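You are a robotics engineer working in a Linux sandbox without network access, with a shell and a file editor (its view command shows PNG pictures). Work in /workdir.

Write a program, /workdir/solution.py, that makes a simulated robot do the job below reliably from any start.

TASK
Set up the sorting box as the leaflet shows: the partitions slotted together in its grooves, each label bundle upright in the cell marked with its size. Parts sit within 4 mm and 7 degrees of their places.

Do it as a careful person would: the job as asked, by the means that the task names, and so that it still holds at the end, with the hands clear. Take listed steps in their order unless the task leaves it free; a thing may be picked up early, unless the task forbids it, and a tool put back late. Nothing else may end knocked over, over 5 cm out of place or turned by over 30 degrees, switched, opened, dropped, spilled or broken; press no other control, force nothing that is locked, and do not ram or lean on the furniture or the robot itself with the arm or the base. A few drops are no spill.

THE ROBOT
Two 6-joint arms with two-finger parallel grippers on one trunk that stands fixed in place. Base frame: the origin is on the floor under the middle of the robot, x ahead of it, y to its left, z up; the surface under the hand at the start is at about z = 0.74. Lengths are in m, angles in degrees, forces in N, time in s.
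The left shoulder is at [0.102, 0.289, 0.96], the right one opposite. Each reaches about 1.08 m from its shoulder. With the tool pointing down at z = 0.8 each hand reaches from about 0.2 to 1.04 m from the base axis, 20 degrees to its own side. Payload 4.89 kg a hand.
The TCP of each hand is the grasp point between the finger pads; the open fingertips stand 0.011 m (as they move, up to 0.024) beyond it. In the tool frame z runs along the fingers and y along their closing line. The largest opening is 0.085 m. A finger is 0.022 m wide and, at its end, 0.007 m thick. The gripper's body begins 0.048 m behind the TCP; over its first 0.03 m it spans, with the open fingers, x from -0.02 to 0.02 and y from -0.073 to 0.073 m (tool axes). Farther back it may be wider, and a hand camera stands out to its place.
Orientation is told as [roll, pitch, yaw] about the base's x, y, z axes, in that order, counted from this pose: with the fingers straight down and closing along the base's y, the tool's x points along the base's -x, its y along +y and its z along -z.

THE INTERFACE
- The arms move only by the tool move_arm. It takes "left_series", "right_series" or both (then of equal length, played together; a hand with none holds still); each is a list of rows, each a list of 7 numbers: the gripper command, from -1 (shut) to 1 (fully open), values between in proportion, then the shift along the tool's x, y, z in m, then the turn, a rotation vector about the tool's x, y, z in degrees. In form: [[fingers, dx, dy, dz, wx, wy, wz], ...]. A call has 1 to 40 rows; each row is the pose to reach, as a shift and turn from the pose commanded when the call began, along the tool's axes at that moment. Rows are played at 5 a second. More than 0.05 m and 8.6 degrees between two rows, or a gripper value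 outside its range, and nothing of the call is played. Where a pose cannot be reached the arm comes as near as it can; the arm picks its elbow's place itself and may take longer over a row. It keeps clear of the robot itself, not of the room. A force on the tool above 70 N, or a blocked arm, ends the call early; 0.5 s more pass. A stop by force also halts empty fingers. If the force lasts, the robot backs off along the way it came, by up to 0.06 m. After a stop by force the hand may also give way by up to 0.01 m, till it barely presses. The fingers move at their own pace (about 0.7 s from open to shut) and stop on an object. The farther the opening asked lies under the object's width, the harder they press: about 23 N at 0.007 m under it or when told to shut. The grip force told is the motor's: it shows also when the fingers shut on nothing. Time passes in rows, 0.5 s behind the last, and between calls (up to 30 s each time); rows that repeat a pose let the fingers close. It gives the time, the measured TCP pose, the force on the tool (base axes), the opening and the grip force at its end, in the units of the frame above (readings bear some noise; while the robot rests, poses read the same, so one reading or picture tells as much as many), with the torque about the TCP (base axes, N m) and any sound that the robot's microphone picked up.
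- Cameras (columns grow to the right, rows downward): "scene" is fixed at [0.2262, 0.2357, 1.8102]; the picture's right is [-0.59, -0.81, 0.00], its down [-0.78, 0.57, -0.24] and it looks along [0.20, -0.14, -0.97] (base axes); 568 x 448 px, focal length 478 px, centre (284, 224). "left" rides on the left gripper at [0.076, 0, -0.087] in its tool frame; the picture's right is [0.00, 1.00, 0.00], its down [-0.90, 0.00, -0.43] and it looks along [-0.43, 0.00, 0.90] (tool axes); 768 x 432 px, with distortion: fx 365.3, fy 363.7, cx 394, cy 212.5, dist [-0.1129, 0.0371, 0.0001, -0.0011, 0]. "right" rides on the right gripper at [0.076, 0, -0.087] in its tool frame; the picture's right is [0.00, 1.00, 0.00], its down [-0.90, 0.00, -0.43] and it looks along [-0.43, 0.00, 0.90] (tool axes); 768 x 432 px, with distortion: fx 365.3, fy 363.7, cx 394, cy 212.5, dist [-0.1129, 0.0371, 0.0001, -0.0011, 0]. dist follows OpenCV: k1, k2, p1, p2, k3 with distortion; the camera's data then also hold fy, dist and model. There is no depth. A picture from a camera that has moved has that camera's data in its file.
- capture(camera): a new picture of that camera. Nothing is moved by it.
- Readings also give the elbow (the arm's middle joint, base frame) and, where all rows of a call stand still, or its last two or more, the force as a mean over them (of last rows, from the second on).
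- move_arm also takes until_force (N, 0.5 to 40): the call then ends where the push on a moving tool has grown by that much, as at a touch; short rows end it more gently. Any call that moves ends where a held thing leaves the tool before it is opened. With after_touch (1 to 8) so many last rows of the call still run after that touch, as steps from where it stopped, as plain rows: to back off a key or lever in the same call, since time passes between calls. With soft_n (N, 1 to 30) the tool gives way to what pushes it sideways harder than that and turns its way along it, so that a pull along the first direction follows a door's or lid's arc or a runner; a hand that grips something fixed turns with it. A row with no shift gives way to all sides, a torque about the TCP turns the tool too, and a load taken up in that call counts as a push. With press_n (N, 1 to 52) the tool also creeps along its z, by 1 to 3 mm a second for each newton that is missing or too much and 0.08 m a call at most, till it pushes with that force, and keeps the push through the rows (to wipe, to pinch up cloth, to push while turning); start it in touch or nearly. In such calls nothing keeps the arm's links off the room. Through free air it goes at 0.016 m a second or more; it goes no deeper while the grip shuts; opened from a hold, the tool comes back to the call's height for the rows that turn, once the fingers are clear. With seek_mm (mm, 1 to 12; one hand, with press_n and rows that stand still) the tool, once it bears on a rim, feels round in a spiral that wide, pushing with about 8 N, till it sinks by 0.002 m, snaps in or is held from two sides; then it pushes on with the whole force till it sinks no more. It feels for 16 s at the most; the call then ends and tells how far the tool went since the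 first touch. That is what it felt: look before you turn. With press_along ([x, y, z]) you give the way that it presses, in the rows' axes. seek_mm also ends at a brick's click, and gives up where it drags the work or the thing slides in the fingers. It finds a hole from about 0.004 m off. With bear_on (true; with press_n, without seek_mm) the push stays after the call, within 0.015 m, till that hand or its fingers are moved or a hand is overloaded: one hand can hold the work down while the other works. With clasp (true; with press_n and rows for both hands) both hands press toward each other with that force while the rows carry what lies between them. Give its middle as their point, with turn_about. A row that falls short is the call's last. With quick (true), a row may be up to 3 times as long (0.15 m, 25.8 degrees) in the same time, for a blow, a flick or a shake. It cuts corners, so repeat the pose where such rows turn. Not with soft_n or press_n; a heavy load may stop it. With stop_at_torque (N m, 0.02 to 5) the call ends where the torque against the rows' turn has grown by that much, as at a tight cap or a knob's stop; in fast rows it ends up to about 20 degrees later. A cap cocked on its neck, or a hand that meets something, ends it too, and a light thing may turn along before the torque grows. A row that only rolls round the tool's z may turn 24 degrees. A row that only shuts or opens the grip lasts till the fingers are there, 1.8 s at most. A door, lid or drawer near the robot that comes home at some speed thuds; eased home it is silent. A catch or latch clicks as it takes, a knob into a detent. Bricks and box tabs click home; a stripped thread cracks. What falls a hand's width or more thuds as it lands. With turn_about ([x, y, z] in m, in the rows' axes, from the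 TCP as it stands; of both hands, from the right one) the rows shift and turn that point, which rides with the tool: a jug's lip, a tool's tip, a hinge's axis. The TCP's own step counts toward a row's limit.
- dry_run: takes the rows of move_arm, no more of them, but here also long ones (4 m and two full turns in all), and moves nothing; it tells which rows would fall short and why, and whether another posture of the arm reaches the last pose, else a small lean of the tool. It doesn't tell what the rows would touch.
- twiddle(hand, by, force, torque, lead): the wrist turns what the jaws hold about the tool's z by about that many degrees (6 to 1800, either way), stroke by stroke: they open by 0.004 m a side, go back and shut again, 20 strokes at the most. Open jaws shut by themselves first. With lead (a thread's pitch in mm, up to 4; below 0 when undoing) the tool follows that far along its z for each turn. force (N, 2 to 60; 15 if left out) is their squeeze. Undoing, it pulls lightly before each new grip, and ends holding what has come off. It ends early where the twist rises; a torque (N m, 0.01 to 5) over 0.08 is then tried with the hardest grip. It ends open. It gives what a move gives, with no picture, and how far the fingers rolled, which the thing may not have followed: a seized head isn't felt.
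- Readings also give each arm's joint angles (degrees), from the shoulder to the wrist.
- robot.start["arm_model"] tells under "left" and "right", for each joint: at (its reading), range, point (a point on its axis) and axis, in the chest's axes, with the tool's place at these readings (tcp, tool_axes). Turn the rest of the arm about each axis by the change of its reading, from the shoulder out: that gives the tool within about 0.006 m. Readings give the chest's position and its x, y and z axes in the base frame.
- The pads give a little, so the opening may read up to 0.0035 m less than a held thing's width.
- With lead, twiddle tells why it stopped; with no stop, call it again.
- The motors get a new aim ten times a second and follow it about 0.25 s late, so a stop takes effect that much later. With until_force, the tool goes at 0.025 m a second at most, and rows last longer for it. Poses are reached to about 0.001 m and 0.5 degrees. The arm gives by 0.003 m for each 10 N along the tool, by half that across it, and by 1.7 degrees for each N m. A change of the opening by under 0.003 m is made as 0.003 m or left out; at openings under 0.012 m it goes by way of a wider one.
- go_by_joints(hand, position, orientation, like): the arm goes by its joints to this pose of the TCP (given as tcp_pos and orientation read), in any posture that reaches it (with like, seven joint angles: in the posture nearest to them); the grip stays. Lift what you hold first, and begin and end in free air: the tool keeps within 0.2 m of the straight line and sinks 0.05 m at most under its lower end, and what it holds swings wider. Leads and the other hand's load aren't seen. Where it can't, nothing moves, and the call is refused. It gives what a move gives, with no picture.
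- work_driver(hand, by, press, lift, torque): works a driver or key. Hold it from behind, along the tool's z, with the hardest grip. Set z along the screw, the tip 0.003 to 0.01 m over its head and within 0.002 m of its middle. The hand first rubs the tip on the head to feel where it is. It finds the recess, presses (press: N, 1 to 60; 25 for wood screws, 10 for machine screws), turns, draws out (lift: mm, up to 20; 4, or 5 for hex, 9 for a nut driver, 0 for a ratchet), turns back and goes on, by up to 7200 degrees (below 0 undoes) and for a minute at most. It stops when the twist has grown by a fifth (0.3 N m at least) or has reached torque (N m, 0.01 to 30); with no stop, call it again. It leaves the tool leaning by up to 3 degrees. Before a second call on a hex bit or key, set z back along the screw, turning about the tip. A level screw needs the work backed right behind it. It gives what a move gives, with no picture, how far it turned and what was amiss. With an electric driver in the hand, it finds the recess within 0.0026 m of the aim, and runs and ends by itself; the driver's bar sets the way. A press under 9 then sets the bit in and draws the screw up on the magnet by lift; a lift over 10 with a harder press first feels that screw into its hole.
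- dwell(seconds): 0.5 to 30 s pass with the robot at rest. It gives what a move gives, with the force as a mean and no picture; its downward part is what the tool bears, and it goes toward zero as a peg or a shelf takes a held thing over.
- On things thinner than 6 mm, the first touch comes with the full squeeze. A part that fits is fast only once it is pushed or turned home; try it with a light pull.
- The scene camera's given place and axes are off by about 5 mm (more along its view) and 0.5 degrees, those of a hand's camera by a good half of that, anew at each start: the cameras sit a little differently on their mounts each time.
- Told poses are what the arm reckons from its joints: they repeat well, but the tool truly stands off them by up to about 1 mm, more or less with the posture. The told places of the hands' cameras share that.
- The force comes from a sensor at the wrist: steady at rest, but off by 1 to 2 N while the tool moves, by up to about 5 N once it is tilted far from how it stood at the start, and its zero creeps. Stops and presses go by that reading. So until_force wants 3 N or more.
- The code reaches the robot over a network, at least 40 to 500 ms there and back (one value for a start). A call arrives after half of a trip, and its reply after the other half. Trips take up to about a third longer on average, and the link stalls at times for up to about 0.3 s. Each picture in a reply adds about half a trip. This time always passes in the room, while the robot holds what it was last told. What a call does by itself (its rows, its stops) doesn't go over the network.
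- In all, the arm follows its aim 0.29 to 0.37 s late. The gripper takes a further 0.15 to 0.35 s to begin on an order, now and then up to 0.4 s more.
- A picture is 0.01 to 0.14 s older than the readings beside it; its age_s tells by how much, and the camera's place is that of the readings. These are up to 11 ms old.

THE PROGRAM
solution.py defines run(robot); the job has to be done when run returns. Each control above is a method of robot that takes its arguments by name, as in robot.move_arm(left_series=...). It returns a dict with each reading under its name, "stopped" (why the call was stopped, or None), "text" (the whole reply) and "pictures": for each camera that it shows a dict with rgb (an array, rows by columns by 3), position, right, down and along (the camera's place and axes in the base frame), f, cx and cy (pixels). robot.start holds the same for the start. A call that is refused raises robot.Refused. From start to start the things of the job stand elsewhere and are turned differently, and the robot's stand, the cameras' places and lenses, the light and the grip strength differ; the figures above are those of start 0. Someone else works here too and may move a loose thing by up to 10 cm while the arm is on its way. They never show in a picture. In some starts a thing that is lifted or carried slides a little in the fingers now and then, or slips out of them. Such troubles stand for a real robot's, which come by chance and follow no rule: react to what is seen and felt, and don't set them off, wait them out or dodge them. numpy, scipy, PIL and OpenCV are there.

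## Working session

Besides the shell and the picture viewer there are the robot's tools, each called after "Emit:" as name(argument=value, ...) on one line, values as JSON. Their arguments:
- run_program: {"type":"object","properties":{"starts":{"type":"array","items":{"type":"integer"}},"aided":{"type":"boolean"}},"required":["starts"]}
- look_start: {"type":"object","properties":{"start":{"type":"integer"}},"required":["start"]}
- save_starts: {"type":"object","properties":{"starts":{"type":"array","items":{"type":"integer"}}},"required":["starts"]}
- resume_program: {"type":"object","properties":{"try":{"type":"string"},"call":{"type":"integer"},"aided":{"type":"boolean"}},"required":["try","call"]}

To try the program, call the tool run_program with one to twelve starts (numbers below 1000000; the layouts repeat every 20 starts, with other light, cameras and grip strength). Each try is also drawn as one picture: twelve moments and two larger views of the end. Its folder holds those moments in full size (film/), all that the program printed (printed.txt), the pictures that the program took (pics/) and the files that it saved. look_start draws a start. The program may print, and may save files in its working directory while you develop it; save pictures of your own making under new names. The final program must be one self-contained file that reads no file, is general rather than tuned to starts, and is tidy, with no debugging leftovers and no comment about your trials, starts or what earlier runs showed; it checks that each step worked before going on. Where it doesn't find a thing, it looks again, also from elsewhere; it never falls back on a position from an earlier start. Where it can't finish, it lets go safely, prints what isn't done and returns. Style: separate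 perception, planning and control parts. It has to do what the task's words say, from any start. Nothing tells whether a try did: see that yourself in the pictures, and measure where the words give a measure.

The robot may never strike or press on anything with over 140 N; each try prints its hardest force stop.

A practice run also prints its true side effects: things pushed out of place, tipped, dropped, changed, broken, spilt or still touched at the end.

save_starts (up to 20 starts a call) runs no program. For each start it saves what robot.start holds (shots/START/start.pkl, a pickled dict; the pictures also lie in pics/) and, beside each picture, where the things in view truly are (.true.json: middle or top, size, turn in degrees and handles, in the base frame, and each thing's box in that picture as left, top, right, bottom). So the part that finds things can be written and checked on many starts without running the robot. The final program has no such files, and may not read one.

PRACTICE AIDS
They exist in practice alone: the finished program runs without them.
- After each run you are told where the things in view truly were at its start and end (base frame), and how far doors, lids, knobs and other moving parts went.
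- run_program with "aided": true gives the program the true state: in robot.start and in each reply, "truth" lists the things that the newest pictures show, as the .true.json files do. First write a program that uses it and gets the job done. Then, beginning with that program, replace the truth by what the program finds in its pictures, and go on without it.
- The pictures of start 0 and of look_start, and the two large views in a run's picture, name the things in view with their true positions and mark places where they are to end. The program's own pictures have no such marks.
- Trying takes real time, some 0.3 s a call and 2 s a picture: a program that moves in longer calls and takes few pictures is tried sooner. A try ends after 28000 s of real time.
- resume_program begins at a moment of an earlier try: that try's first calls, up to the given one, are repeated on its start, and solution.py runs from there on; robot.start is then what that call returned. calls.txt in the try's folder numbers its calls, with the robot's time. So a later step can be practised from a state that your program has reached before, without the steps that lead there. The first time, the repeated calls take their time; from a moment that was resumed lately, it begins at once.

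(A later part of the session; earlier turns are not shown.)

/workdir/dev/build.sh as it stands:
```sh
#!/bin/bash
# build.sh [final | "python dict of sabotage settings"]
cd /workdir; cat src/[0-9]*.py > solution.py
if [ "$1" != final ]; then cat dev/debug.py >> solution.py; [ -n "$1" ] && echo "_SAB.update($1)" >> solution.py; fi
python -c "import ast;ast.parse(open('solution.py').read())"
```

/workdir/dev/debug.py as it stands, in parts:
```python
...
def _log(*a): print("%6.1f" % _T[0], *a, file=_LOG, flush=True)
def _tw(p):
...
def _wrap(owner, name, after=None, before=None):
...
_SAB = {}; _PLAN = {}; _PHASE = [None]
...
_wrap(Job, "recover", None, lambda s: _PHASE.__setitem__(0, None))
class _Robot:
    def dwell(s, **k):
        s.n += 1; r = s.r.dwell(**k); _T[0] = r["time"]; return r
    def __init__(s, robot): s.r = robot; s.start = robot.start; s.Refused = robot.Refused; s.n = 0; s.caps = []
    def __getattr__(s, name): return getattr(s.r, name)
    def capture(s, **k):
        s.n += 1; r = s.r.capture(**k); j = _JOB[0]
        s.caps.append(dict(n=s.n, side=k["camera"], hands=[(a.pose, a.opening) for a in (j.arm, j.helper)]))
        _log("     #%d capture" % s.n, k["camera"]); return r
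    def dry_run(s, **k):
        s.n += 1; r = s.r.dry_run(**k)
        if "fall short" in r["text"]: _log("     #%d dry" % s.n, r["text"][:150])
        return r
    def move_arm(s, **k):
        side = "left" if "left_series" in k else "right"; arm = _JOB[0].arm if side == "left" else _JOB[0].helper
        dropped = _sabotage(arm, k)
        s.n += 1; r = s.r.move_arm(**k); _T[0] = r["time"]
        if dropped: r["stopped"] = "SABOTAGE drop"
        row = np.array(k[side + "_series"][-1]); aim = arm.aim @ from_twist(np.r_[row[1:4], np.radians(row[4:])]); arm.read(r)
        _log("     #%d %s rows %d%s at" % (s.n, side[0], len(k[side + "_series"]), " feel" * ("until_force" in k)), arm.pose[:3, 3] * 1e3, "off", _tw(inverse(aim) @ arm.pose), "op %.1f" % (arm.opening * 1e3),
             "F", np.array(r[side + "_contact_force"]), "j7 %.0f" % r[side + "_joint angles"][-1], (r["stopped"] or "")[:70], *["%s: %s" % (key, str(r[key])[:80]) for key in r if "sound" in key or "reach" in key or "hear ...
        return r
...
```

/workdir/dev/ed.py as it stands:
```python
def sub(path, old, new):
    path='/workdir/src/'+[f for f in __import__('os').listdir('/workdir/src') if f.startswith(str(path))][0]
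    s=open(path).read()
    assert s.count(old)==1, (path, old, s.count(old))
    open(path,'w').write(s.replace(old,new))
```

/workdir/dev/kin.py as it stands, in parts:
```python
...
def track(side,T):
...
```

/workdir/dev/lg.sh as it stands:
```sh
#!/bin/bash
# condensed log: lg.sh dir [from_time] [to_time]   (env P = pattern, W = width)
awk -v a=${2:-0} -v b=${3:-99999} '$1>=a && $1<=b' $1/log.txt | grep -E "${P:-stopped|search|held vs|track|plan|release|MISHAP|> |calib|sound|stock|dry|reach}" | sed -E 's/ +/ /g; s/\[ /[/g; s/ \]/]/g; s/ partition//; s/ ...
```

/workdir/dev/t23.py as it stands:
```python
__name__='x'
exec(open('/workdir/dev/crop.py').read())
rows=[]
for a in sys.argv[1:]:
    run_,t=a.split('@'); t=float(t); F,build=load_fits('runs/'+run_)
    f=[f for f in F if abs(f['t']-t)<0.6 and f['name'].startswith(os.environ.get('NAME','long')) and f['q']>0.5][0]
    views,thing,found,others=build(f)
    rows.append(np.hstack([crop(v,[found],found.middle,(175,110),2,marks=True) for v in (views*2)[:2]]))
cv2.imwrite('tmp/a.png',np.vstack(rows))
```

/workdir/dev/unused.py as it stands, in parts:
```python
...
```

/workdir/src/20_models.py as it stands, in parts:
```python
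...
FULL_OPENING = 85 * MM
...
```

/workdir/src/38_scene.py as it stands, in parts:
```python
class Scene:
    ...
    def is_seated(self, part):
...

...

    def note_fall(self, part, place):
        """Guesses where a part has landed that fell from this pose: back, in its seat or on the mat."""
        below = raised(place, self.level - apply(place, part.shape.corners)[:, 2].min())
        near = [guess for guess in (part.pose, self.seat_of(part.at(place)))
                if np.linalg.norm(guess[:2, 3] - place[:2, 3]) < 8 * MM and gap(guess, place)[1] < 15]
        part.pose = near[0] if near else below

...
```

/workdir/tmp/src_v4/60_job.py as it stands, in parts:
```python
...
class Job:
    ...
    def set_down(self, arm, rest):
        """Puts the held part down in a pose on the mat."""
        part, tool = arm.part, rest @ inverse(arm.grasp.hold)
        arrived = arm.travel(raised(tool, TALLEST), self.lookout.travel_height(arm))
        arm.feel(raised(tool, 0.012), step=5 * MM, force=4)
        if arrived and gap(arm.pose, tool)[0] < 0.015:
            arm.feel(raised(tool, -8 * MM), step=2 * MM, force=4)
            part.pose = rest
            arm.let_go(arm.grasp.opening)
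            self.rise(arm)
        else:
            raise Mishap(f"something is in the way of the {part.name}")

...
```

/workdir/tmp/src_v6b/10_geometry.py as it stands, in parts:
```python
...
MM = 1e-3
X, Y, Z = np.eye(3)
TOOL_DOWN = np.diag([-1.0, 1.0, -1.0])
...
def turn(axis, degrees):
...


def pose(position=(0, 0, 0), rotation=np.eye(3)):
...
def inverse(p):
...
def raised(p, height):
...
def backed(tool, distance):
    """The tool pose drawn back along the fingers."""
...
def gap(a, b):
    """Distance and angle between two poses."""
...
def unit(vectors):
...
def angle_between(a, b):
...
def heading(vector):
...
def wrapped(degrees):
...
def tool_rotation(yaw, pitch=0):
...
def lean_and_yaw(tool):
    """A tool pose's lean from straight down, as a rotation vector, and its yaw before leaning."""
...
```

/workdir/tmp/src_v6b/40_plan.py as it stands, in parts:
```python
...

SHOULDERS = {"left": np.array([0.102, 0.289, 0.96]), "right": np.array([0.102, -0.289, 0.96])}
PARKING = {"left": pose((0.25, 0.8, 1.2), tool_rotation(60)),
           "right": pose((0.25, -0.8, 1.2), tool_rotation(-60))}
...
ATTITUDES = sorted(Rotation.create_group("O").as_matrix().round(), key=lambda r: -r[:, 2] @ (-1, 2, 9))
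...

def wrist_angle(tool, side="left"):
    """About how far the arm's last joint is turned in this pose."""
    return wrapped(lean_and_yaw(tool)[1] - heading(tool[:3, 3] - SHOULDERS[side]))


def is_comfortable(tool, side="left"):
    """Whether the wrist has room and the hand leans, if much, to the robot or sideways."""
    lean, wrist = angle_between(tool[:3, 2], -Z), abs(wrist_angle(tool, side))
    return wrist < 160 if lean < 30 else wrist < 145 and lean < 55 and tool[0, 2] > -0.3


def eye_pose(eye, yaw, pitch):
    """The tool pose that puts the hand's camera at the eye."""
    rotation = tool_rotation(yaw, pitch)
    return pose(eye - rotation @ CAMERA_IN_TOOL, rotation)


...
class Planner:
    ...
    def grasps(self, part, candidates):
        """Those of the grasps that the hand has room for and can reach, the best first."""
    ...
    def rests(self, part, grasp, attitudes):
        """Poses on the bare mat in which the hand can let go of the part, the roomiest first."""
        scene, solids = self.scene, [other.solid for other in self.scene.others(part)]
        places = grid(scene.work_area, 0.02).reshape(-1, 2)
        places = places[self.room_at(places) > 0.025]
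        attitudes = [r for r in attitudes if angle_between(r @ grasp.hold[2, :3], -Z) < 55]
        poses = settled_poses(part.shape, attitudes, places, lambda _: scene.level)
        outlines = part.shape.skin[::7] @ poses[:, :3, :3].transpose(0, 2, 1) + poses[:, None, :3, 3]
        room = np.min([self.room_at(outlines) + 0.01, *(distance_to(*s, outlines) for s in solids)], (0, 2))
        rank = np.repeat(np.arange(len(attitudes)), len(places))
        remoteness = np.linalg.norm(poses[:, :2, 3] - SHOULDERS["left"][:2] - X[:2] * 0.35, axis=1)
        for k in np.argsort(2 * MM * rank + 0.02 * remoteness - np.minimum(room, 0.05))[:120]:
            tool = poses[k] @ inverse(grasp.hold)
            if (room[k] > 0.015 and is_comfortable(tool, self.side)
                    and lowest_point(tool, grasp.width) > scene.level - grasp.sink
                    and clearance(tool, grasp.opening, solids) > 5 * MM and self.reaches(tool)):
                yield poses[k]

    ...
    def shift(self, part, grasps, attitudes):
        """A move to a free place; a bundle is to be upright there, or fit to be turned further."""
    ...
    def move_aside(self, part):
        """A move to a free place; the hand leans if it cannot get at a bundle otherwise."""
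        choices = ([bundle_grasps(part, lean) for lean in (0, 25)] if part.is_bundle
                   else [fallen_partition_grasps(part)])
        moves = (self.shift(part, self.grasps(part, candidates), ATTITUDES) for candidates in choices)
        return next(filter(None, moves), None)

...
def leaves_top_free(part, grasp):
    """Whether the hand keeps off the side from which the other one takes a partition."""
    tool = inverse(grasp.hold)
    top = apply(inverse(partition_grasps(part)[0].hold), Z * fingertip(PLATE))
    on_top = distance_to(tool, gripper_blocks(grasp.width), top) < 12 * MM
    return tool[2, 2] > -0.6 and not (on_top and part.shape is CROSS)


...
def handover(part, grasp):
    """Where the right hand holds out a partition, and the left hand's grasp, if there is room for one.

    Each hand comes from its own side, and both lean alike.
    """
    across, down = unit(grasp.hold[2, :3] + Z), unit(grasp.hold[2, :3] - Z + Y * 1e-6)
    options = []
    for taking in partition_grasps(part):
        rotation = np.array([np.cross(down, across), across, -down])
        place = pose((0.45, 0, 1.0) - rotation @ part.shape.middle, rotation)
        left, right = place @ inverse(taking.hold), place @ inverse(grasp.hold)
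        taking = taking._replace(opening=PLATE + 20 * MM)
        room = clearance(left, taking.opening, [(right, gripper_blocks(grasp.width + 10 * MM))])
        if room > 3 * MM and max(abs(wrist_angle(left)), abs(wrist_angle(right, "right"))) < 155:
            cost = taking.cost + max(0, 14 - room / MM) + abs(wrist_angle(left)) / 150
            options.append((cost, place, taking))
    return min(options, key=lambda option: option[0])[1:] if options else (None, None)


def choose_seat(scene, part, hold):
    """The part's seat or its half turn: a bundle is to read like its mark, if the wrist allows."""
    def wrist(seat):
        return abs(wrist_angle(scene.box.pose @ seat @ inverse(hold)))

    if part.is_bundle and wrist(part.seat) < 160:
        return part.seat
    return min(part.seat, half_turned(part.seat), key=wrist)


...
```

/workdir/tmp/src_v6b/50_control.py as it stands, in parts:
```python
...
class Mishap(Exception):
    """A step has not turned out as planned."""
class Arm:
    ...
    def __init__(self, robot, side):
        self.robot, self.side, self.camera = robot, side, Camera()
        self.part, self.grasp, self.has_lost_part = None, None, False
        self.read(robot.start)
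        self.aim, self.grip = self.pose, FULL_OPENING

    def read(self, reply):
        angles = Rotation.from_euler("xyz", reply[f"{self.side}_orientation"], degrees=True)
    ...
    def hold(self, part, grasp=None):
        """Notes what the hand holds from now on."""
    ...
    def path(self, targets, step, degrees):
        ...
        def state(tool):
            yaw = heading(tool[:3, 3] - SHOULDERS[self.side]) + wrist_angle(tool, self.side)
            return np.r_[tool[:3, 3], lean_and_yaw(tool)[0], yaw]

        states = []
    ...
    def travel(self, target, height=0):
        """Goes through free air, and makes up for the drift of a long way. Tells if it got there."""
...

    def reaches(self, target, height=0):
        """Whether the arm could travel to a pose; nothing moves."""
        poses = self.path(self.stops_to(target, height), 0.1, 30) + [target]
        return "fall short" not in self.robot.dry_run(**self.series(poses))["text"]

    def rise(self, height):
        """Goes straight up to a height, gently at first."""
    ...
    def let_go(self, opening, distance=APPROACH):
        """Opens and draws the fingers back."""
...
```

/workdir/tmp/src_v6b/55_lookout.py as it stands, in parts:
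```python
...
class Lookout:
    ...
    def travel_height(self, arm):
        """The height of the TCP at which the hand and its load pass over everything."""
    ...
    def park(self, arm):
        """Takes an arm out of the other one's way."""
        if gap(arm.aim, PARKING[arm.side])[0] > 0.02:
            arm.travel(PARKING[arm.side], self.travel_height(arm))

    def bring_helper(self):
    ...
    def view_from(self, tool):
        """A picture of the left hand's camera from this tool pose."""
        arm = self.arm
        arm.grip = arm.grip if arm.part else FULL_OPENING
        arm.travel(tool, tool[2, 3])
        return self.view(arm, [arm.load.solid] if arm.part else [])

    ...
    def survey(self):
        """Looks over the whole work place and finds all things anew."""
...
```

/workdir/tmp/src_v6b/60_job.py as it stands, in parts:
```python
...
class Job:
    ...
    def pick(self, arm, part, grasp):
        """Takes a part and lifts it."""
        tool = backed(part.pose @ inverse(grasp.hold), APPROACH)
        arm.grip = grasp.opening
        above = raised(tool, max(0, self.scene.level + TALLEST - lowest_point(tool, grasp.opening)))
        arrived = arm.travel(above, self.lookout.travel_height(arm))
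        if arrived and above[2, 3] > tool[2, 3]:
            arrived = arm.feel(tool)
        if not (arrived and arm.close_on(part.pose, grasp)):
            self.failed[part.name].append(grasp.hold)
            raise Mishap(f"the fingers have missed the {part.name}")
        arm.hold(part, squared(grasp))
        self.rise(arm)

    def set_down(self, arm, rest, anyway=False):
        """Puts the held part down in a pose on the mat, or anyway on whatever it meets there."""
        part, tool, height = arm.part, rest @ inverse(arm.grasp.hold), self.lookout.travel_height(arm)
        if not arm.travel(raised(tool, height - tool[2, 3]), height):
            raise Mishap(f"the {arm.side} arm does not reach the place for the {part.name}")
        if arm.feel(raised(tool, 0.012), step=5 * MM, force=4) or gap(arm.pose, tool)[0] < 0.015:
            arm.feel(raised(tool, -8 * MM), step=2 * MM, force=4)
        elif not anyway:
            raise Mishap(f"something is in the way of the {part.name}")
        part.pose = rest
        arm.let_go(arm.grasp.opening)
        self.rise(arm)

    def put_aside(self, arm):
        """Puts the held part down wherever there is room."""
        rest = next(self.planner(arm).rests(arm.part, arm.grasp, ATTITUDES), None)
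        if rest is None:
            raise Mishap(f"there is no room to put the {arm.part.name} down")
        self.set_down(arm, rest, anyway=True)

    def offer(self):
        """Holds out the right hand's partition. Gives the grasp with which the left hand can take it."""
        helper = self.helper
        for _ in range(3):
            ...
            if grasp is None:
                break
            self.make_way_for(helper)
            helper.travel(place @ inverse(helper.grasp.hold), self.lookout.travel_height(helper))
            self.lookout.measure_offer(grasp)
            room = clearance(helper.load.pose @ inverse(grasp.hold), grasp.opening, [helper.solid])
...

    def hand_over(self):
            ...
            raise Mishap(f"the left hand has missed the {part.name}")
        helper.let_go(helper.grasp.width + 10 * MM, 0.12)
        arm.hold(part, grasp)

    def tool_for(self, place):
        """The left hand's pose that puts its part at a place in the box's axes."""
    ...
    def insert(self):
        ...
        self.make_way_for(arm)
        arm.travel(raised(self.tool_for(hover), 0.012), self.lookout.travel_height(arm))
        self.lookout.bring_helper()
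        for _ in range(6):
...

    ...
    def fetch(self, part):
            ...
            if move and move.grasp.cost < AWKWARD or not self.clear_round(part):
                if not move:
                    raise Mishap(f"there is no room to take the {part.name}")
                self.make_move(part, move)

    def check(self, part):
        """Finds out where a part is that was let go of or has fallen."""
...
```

```bash
cd /workdir && python - <<'EOF'
exec(open('/workdir/dev/ed.py').read())
sub(40,'''SHOULDERS = {"left": np.array([0.102, 0.289, 0.96]), "right": np.array([0.102, -0.289, 0.96])}
''','''WRIST_LIMIT = 165
''')
sub(40,'''def wrist_angle(tool, side="left"):
    """About how far the arm's last joint is turned in this pose."""
    return wrapped(lean_and_yaw(tool)[1] - heading(tool[:3, 3] - SHOULDERS[side]))


def is_comfortable(tool, side="left"):
    """Whether the wrist has room and the hand leans, if much, to the robot or sideways."""
    lean, wrist = angle_between(tool[:3, 2], -Z), abs(wrist_angle(tool, side))
    return wrist < 160 if lean < 30 else wrist < 145 and lean < 55 and tool[0, 2] > -0.3
''','''def arm_heading(tool, side):
    """The direction in which the arm stretches; its wrist stands off to one side of that."""
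    sign = 1 if side == "left" else -1
    reach = backed(tool, 0.242)[:2, 3] - (0.06, sign * 0.42)
    return heading(reach) + sign * np.degrees(np.arcsin(min(1, 0.134 / np.linalg.norm(reach))))


def wrist_angle(tool, side="left"):
    """How far the arm's last joint is turned in this pose."""
    return heading(np.cross(turn(Z, arm_heading(tool, side)) @ Y, tool[:3, 2]) @ tool[:3, :3])


def is_comfortable(tool, side="left"):
    """Whether the wrist has room and the hand leans, if much, to the robot or sideways."""
    lean = angle_between(tool[:3, 2], -Z)
    return abs(wrist_angle(tool, side)) < WRIST_LIMIT and (lean < 30 or lean < 56 and tool[0, 2] > -0.3)
''')
sub(40,'''np.linalg.norm(poses[:, :2, 3] - SHOULDERS["left"][:2] - X[:2] * 0.35, axis=1)''','''np.linalg.norm(poses[:, :2, 3] - (0.45, 0.29), axis=1)''')
sub(40,'''        if room > 3 * MM and max(abs(wrist_angle(left)), abs(wrist_angle(right, "right"))) < 155:
''','''        if room > 3 * MM and is_comfortable(left) and is_comfortable(right, "right"):
''')
sub(40,"wrist(part.seat) < 160","wrist(part.seat) < WRIST_LIMIT")
sub(50,'''            yaw = heading(tool[:3, 3] - SHOULDERS[self.side]) + wrist_angle(tool, self.side)
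            return np.r_[tool[:3, 3], lean_and_yaw(tool)[0], yaw]
''','''            lean, yaw = lean_and_yaw(tool)
            unwound = arm_heading(tool, self.side) + wrist_angle(tool, self.side)
            return np.r_[tool[:3, 3], lean, unwound + wrapped(yaw - unwound)]
''')
EOF
cat > dev/t25.py <<'EOF'
__name__='x'
exec(open('/workdir/dev/kin.py').read())
rng=np.random.default_rng(0); E=[]
for k in range(60):
    side=('left','right')[k%2]
    R=turn(turn(Z,rng.uniform(0,360))@X,rng.uniform(0,55))@tool_rotation(rng.uniform(-180,180))
    T=pose((rng.uniform(.3,.65),rng.uniform(-.3,.3),rng.uniform(.8,1.1)),R)
    if not is_comfortable(T,side): continue
    q=track(side,T); E.append(q[-1]-wrist_angle(T,side))
    if abs(E[-1])>2: print(side,q.round(),wrist_angle(T,side))
print(len(E),np.abs(E).max())
for s in PARKING: print(s,wrist_angle(PARKING[s],s),track(s,PARKING[s]).round())
EOF
python dev/t25.py
```

```text
right [ 48.  67.  -0.  42. 101. 129.  36.] -35.68644271450884
right [  44.   25.    0.   79.   83.   80. -148.] 147.82889607703626
right [ 19.  17.   0.  96. 119. 108.  58.] -57.569394808738494
right [ 14.  29.  -0. 102. 124.  92.  32.] -32.17659450120363
right [ 26.   5.   0. 109. 133.  72. -63.] 63.44907567134729
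right [  39.   38.   -0.   73.  161.   70. -137.] 137.26809072283294
right [ 33.   1.  -0. 125. 176. 101. 112.] -112.26868471837585
right [ 64.  38.   0. 100. 152. 115. -93.] 93.28985890458556
right [ 41.  41.  -0.  87. 145.  79.  24.] -23.714516294742708
right [  8.   5.  -0. 108. 114.  70. 160.] -159.91905775621782
right [ 40.  18.  -0.  86.  61. 126. -45.] 44.89173012248371
right [ 39.  40.  -0.  74. 158.  85. -19.] 18.868390304730674
right [ 38.  23.  -0. 124. 172.  68. 108.] -107.72759468822653
right [ -0.  18.   0. 100.  99.  81. 156.] -155.7588363961647
right [  28.   28.   -0.  101.  129.   86. -105.] 104.60886088456604
right [ 16.  23.  -0.  72.  84.  60. 122.] -121.88889289976126
right [ 62.  39.   0.  93. 145. 132. -51.] 50.66663191340227
right [   9.    1.   -0.  114.  133.   70. -119.] 118.76251247589533
right [  35.   13.    0.  116.  108.  130. -136.] 136.45733922558355
right [ 10. -33.  -0. 127.  99.  80.   6.] -5.594896804577108
right [ 42. -15.  -0. 142. 151. 118.  -4.] 3.652433361117692
right [ 13.  31.  -0.  89. 111.  76. -66.] 65.98434381437497
43 319.85095904342205
left -21.820109526366036 [-82. -11.   0.  92.  80.  90. -22.]
right 21.820109526366036 [-82. -11.   0.  92.  80.  90. -22.]
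```

```bash
cd /workdir && python - <<'EOF'
exec(open('/workdir/dev/ed.py').read())
sub(40,'''def eye_pose(eye''','''def attitudes_for(part):
    """How a part may be let go on the mat: a partition not on its end or head, but so that it tips over."""
    fit = [r for r in ATTITUDES if part.is_bundle or r[2, 2] > 0.5 or abs(r[2, 1]) > 0.5]
    unfit = [r for r in ATTITUDES if not any(r is other for other in fit)]
    return fit + [turn(np.cross(r[:, 1], Z), tilt) @ r for r in unfit for tilt in (35, -35)]


def eye_pose(eye''')
sub(40,'''        moves = (self.shift(part, self.grasps(part, candidates), ATTITUDES) for candidates in choices)
''','''        moves = (self.shift(part, self.grasps(part, choice), attitudes_for(part)) for choice in choices)
''')
sub(40,'''    """Whether the hand keeps off the side from which the other one takes a partition."""
''','''    """Whether the hand comes about square to the side from which the other one takes a partition."""
''')
sub(40,"    return tool[2, 2] > -0.6 and not","    return -0.6 < tool[2, 2] < 0.35 and not")
sub(40,"unit(grasp.hold[2, :3] - Z + Y * 1e-6)","unit(grasp.hold[2, :3] - Z)")
sub(50,'''    def reaches(self''','''    def unwind(self, target):
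        """Goes to a pose by its joints, into the posture that it had at the start."""
        angles = Rotation.from_matrix(target[:3, :3] @ TOOL_DOWN).as_euler("xyz", degrees=True)
        try:
            self.read(self.robot.go_by_joints(hand=self.side, position=target[:3, 3].tolist(),
                                              orientation=angles.tolist(), like=self.first_posture))
        except self.robot.Refused:
            raise Mishap(f"the {self.side} arm is stuck") from None
        self.aim = self.pose

    def reaches(self''')
sub(50,'''        self.aim, self.grip = self.pose, FULL_OPENING
''','''        self.aim, self.grip = self.pose, FULL_OPENING
        self.first_posture = list(robot.start[f"{side}_joint angles"])
''')
sub(55,'''        if gap(arm.aim, PARKING[arm.side])[0] > 0.02:
            arm.travel(PARKING[arm.side], self.travel_height(arm))
''','''        for go in (functools.partial(arm.travel, height=self.travel_height(arm)), arm.unwind):
            if gap(arm.aim, PARKING[arm.side])[0] > 0.03:
                go(PARKING[arm.side])

    def send(self, arm, tool):
        """Has an arm travel over all things to a pose that it has to reach."""
        arm.travel(tool, self.travel_height(arm))
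        if gap(arm.pose, tool)[0] > 0.01 or gap(arm.pose, tool)[1] > 3:
            raise Mishap(f"the {arm.side} arm does not get where it should")
''')
sub(55,"        arm.travel(tool, tool[2, 3])\n","        arm.travel(tool, self.travel_height(arm))\n")
sub(60,'''        part, tool, height = arm.part, rest @ inverse(arm.grasp.hold), self.lookout.travel_height(arm)
        if not arm.travel(raised(tool, height - tool[2, 3]), height):
            raise Mishap(f"the {arm.side} arm does not reach the place for the {part.name}")
''','''        part, tool = arm.part, rest @ inverse(arm.grasp.hold)
        self.lookout.send(arm, raised(tool, self.lookout.travel_height(arm) - tool[2, 3]))
''')
sub(60,"rests(arm.part, arm.grasp, ATTITUDES)","rests(arm.part, arm.grasp, attitudes_for(arm.part))")
sub(60,"            helper.travel(place @ inverse(helper.grasp.hold), self.lookout.travel_height(helper))\n","            self.lookout.send(helper, place @ inverse(helper.grasp.hold))\n")
sub(60,'''        helper.let_go(helper.grasp.width + 10 * MM, 0.12)
        arm.hold(part, grasp)
''','''        opening = helper.grasp.width + 10 * MM
        helper.hold(None)
        arm.hold(part, grasp)
        helper.let_go(opening, 0.12)
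''')
sub(60,"        arm.travel(raised(self.tool_for(hover), 0.012), self.lookout.travel_height(arm))\n","        self.lookout.send(arm, raised(self.tool_for(hover), 0.012))\n")
sub(60,'''            self.rise(arm)
        for part in fallen:
            self.check(part)
        if not fallen:
            self.lookout.survey()
        if self.helper.part:
            self.put_aside(self.helper)
''','''            self.rise(arm)
        if self.helper.part:
            self.put_aside(self.helper)
        for part in fallen:
            self.check(part)
        if not fallen:
            self.lookout.survey()
''')
EOF
export OMP_NUM_THREADS=1; R="runs/016_* runs/017_* runs/018_* runs/020_*"; (python dev/t17.py 0 2 $R > tmp/o0.txt 2>&1 & python dev/t17.py 1 2 $R > tmp/o1.txt 2>&1; wait; sort tmp/o0.txt tmp/o1.txt | grep -E "L None R None|Error|Trace" | cut -c1-200; cat tmp/o0.txt tmp/o1.txt | wc -l)
```

```text
02083 294 right [-50, 187, 22] up [0.0, 0.0, -1.0] L None R None A w3/23 c0.6 tip[20, 0, 12] lean0 rest 3s
02093 148 long  [46, 100, 17] up [0.0, 0.0, -1.0] L None R None A w3/17 c3.0 tip[0, 0, 12] lean0 rest 6s
02093 315 long  [-80, 10, 17] up [0.0, -0.0, -1.0] L None R None A w3/23 c0.4 tip[0, 0, 12] lean0 rest 2s
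02093 758 left  [-34, 119, 7] up [0.0, 1.0, 0.2] L None R None A None 4s
02095 101 long  [75, 163, 16] up [-0.0, 0.0, -1.0] L None R None A w3/23 c1.7 tip[-41, 0, 12] lean0 rest 3s
63
```

```bash
cd /workdir && NAME=left python dev/t23.py 020_start93@758.3 2>&1 | tail -1; W=170 P="left cross|MISHAP|> " dev/lg.sh runs/020_start93 700 800 | head -20
```

```text
 704.1 follow left cross q1.03 [-0.2 -0.2 -0.1] [-0.1 0. 0.]
 704.1 track left cross True seated False [-73.8 121.4 -12.1] [-0.1 -0.2 88.5] dbg23
 704.1 plan left left cross ('grasp', '[0. 0. 59.4] [180. 0. 0.]', 3, 23, 'cost 0.1', False)
 704.1 > pick left left cross
 717.4 > insert
 721.9 MISHAP the left cross has slipped out of the fingers
 721.9 > recover
 724.2 > look_round left cross
 743.4 search_fallen left cross q1.08 [427.2 141.5 751.1] [57.1 64.1 80.] dbg24
 743.4 follow left cross q0.00 [-0.5 0.4 -0.] [0.5 2.1 -0.2]
 743.4 > look_at left cross
 758.2 follow left cross q1.09 [0. 0.2 -0.] [-0.6 -0. 0.5]
 758.2 track left cross True seated False [51.8 -94.1 -10.2] [61.1 -56.5 -70.6] dbg25
 758.2 plan left left cross None
 765.0 plan right left cross None
 765.0 MISHAP there is no room to take the left cross
 765.0 > recover
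 772.9 > survey
 799.5 follow left cross q0.99 [-0.1 0.1 0.2] [0.5 0.1 -0.7]
 799.5 > look_at left cross
```

View /workdir/tmp/a.png

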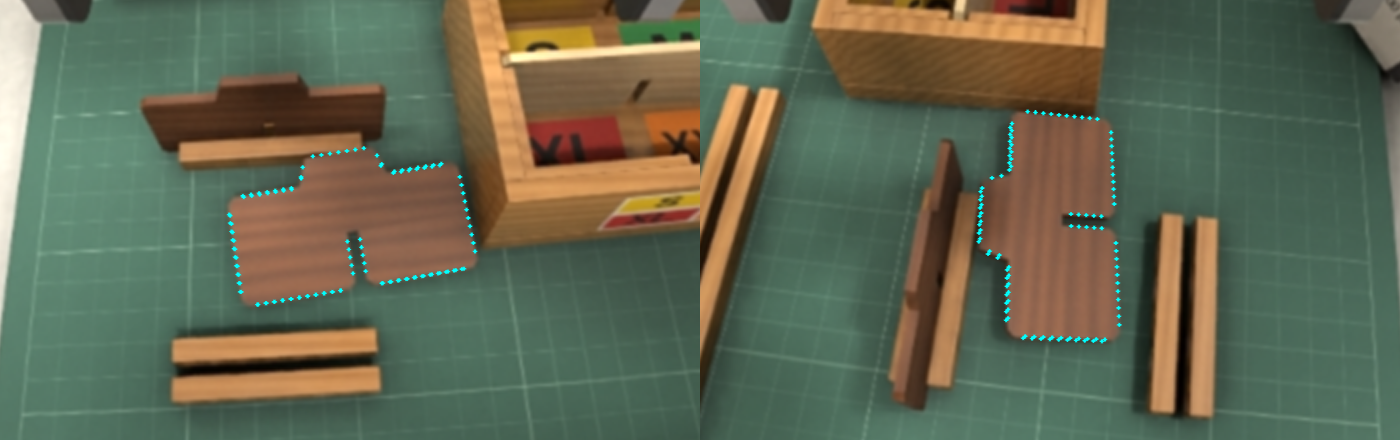

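```bash
cd /workdir && cat dev/drops.py dev/t18.py | head -90
```

```text
# rough rigid-body drops of partitions along the carry path -> tmp/drops_K.pkl
import os; os.environ['NOMAIN']='1'
exec(open('/workdir/dev/t17.py').read())
K=int(sys.argv[1]); N=int(sys.argv[2]); rng=np.random.default_rng(K)
t,sc,part,load=next(scenes('runs/017_start33')); part=sc.parts[K]; start=part.pose
for p in sc.parts[:K]: p.pose=sc.box.pose@p.seat
lo,hi=[],[]   # axis aligned obstacles in the box frame
B=inverse(sc.box.pose)
for o in sc.others(part):
    if o.is_bundle: continue
    for b in o.shape.blocks:
        c=apply(B@o.pose,corners(b)); g=0.0007 if o.shape in RACKED else 0
        lo.append(c.min(0)-g); hi.append(c.max(0)+g)
lo.append([-1,-1,-1]); hi.append([1,1,0]); lo,hi=np.float32(lo),np.float32(hi)
pts=[]
for b in part.shape.blocks:
    q=skin([b*[1,0,1]+[[0,-1e-9,0],[0,1e-9,0]]],0.003); q=q[q[:,1]>0]
    edge=(np.abs(q[:,0]-b[:,0][:,None]).min(0)<1e-6)|(np.abs(q[:,2]-b[:,2][:,None]).min(0)<1e-6)
    pts.append(q[edge])
pts=np.vstack(pts); com=np.array([0,0,0.0185 if K else 0.017]); pts=np.float32(pts-com); R0=0.0015
L=part.shape.corners[:,0].max()*2; I=np.float32([0.034**2,L**2+0.034**2,L**2])/12
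u=rng.uniform(0,1.25,N); a=B@start; b=part.seat
x=np.zeros((N,3)); rot=[]; v=np.zeros((N,3))
for i in range(N):
    s=min(u[i],1); x[i]=a[:3,3]*(1-s)+b[:3,3]*s; top=0.14-(0.0594 if K else 0.0444)
    x[i,2]=top+com[2] if u[i]<1 else top+com[2]-(u[i]-1)*4*(top-0.06)
    if u[i]<1: v[i]=unit((b[:3,3]-a[:3,3])*[1,1,0])*rng.uniform(0,0.2)
    rot.append(turn(Z,90*s*(K>0))@Rotation.from_rotvec(rng.normal(size=3)*0.08).as_matrix())
if os.environ.get('WILD'):
    rot=Rotation.random(N,random_state=K).as_matrix(); x=rng.uniform([-0.2,-0.09,0.13],[0.1,0.09,0.2],(N,3)); v*=0.5
Rm=np.float32(rot); w=np.float32(rng.normal(size=(N,3))*1.0); x=np.float32(x); v=np.float32(v); dt=2e-4
for step in range(4500):
    r=pts@Rm.transpose(0,2,1); p=x[:,None]+r
    F=np.zeros_like(p); cnt=np.zeros(N)
    for l,h in zip(lo,hi):
        near=((p>l-R0)&(p<h+R0)).all(-1)
        if not near.any(): continue
        i,j=np.nonzero(near); q=p[i,j]; o=np.maximum(l-q,q-h); sg=np.where(q-h>l-q,1,-1)
        out=np.maximum(o,0); d=np.linalg.norm(out,axis=1); ins=d==0
        n=np.where(ins[:,None],np.eye(3)[o.argmax(1)],out/(d[:,None]+1e-12))*sg; pen=R0-np.where(ins,o.max(1),d); ok=pen>0
        i,j,n,pen=i[ok],j[ok],n[ok],pen[ok]; vel=v[i]+np.cross(w[i],r[i,j]); vn=(vel*n).sum(1); vt=vel-vn[:,None]*n
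        fn=np.maximum(1.2e6*pen-500*vn,0); st=np.linalg.norm(vt,axis=1)+1e-9
        F[i,j]+=fn[:,None]*n-(np.minimum(0.6*fn,900*st)/st)[:,None]*vt; np.add.at(cnt,i,1)
    F/=np.maximum(cnt,1)[:,None,None].astype(np.float32)
    v+=dt*(F.sum(1)+np.float32([0,0,-9.81])); T=np.cross(r,F).sum(1)
    wb=np.einsum('nji,nj->ni',Rm,w); Tb=np.einsum('nji,nj->ni',Rm,T); wb+=dt*(Tb-np.cross(wb,I*wb))/I; w=np.einsum('nij,nj->ni',Rm,wb)
    x+=dt*v; Rm=np.float32(Rotation.from_rotvec(w*dt).as_matrix()@Rm)
out=[sc.box.pose@pose(x[i],Rotation.from_matrix(Rm[i]).as_matrix())@pose(-com) for i in range(N)]
print('still moving',(np.linalg.norm(v,axis=1)>0.02).sum()); pickle.dump(out,open('tmp/drops_%d.pkl'%K,'wb'))
import os; os.environ['NOMAIN']='1'
exec(open('/workdir/dev/t17.py').read())
def drop_scene(K):
    t,sc,part,load=next(scenes('runs/017_start33')); load()
    for p in sc.parts[:K]: p.pose=sc.box.pose@p.seat
    sc.unknown=lambda pts: np.zeros(len(pts),bool)
    for p in sc.parts[3:]: p.pose=None
    return sc,sc.parts[K]
if len(sys.argv)>1 and sys.argv[1].isdigit():
  for K in range(3):
    sc,part=drop_scene(K); tally=collections.Counter()
    for i,p in list(enumerate(pickle.load(open('tmp/drops_%d.pkl'%K,'rb'))))[int(sys.argv[1])::2]:
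        part.pose=p
        if sc.is_seated(part): tally['seated']+=1; continue
        P={s:Planner(sc,s,lambda t:True,collections.defaultdict(list)) for s in ('left','right')}
        m=P['left'].move(part); how='L'
        if not m: m=P['right'].move(part); how='R'
        if not m: m=P['left'].move_aside(part); how='A'
        if not m: how='none'
        tally[how+('!' if m and m.grasp.cost>8 else '')]+=1
        if not m or m.grasp.cost>8: print(K,i,how,np.round(apply(inverse(sc.box.pose),part.middle)*1e3).astype(int).tolist(),'x',np.round((inverse(sc.box.pose)@p)[:3,0],1).tolist(),'n',np.round((inverse(sc.box.pose)@p)[:3,1],1).tolist(),desc(part,m),flush=True)
    print(K,dict(tally),flush=True)
```

```bash
cd /workdir && export OMP_NUM_THREADS=1; ls -la tmp/drops_*; (timeout 560 python dev/t18.py 0 > tmp/o0.txt 2>&1 & timeout 560 python dev/t18.py 1 > tmp/o1.txt 2>&1; wait; sort tmp/o0.txt tmp/o1.txt | cut -c1-150 | head -50)
```

```text
-rw-r--r-- 1 agent agent 6522 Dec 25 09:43 tmp/drops_0.pkl
-rw-r--r-- 1 agent agent 9722 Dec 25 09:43 tmp/drops_1.pkl
-rw-r--r-- 1 agent agent 9722 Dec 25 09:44 tmp/drops_2.pkl
0 11 R [-76, -18, 31] x [0.0, -1.0, -0.0] n [-0.9, -0.0, 0.3] w34/54 c8.0 tip[-1, -4, 19] lean53
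0 3 R [-116, 58, 6] x [0.9, 0.3, -0.0] n [-0.1, 0.2, -1.0] w34/54 c8.5 tip[-7, 0, 17] lean13
0 {'R': 16, 'A': 4}
0 {'R': 16, 'R!': 2, 'L': 1, 'A': 1}
1 {'R': 30}
1 {'R': 30}
2 5 none [-59, 71, 1] x [1.0, -0.0, -0.0] n [0.0, 0.0, -1.0] None
2 {'R': 27, 'none': 1, 'A': 2}
2 {'R': 29, 'A': 1}
```

```bash
cd /workdir && python - <<'EOF'
exec(open('/workdir/dev/ed.py').read())
sub(38,'''    def note_fall(self''','''    def swap_for_twin(self, part):
        """Lets a cross partition change roles with the other one, unless that is in its seat."""
        for twin in self.parts:
            if twin.shape is part.shape and not self.is_seated(twin):
                part.pose, twin.pose = twin.pose, part.pose

    def note_fall(self''')
sub(60,'''                if not move:
                    raise''','''                if not move:
                    self.scene.swap_for_twin(part)
                    raise''')
s=open('dev/debug.py').read()
s=s.replace('''class _Robot:
''','''_UNWOUND = set()
def _unwind(s, arm):
    if _SAB.get("unwind") and _T[0] > 60 and arm.side not in _UNWOUND and gap(arm.aim, PARKING[arm.side])[0] > 0.1:
        _UNWOUND.add(arm.side); arm.unwind(PARKING[arm.side]); print("UNWOUND", arm.side, _tw(inverse(PARKING[arm.side]) @ arm.pose))
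_wrap(Lookout, "park", None, _unwind)
class _Robot:
    def go_by_joints(s, **k):
        s.n += 1; r = s.r.go_by_joints(**k); _T[0] = r["time"]; _log("     #%d go_by_joints" % s.n, k["hand"], r[k["hand"] + "_joint angles"], r["stopped"]); return r
''')
open('dev/debug.py','w').write(s)
EOF
python dev/unused.py; awk 'length>110{print FILENAME": "FNR}' src/*.py; dev/build.sh "dict(partition=0.7,bundle=0.25,entry=0.25,share=(0.1,0.95),box=0.6,seed=2,unwind=1)"
```

```text
['_', '__init__', 'run']
```

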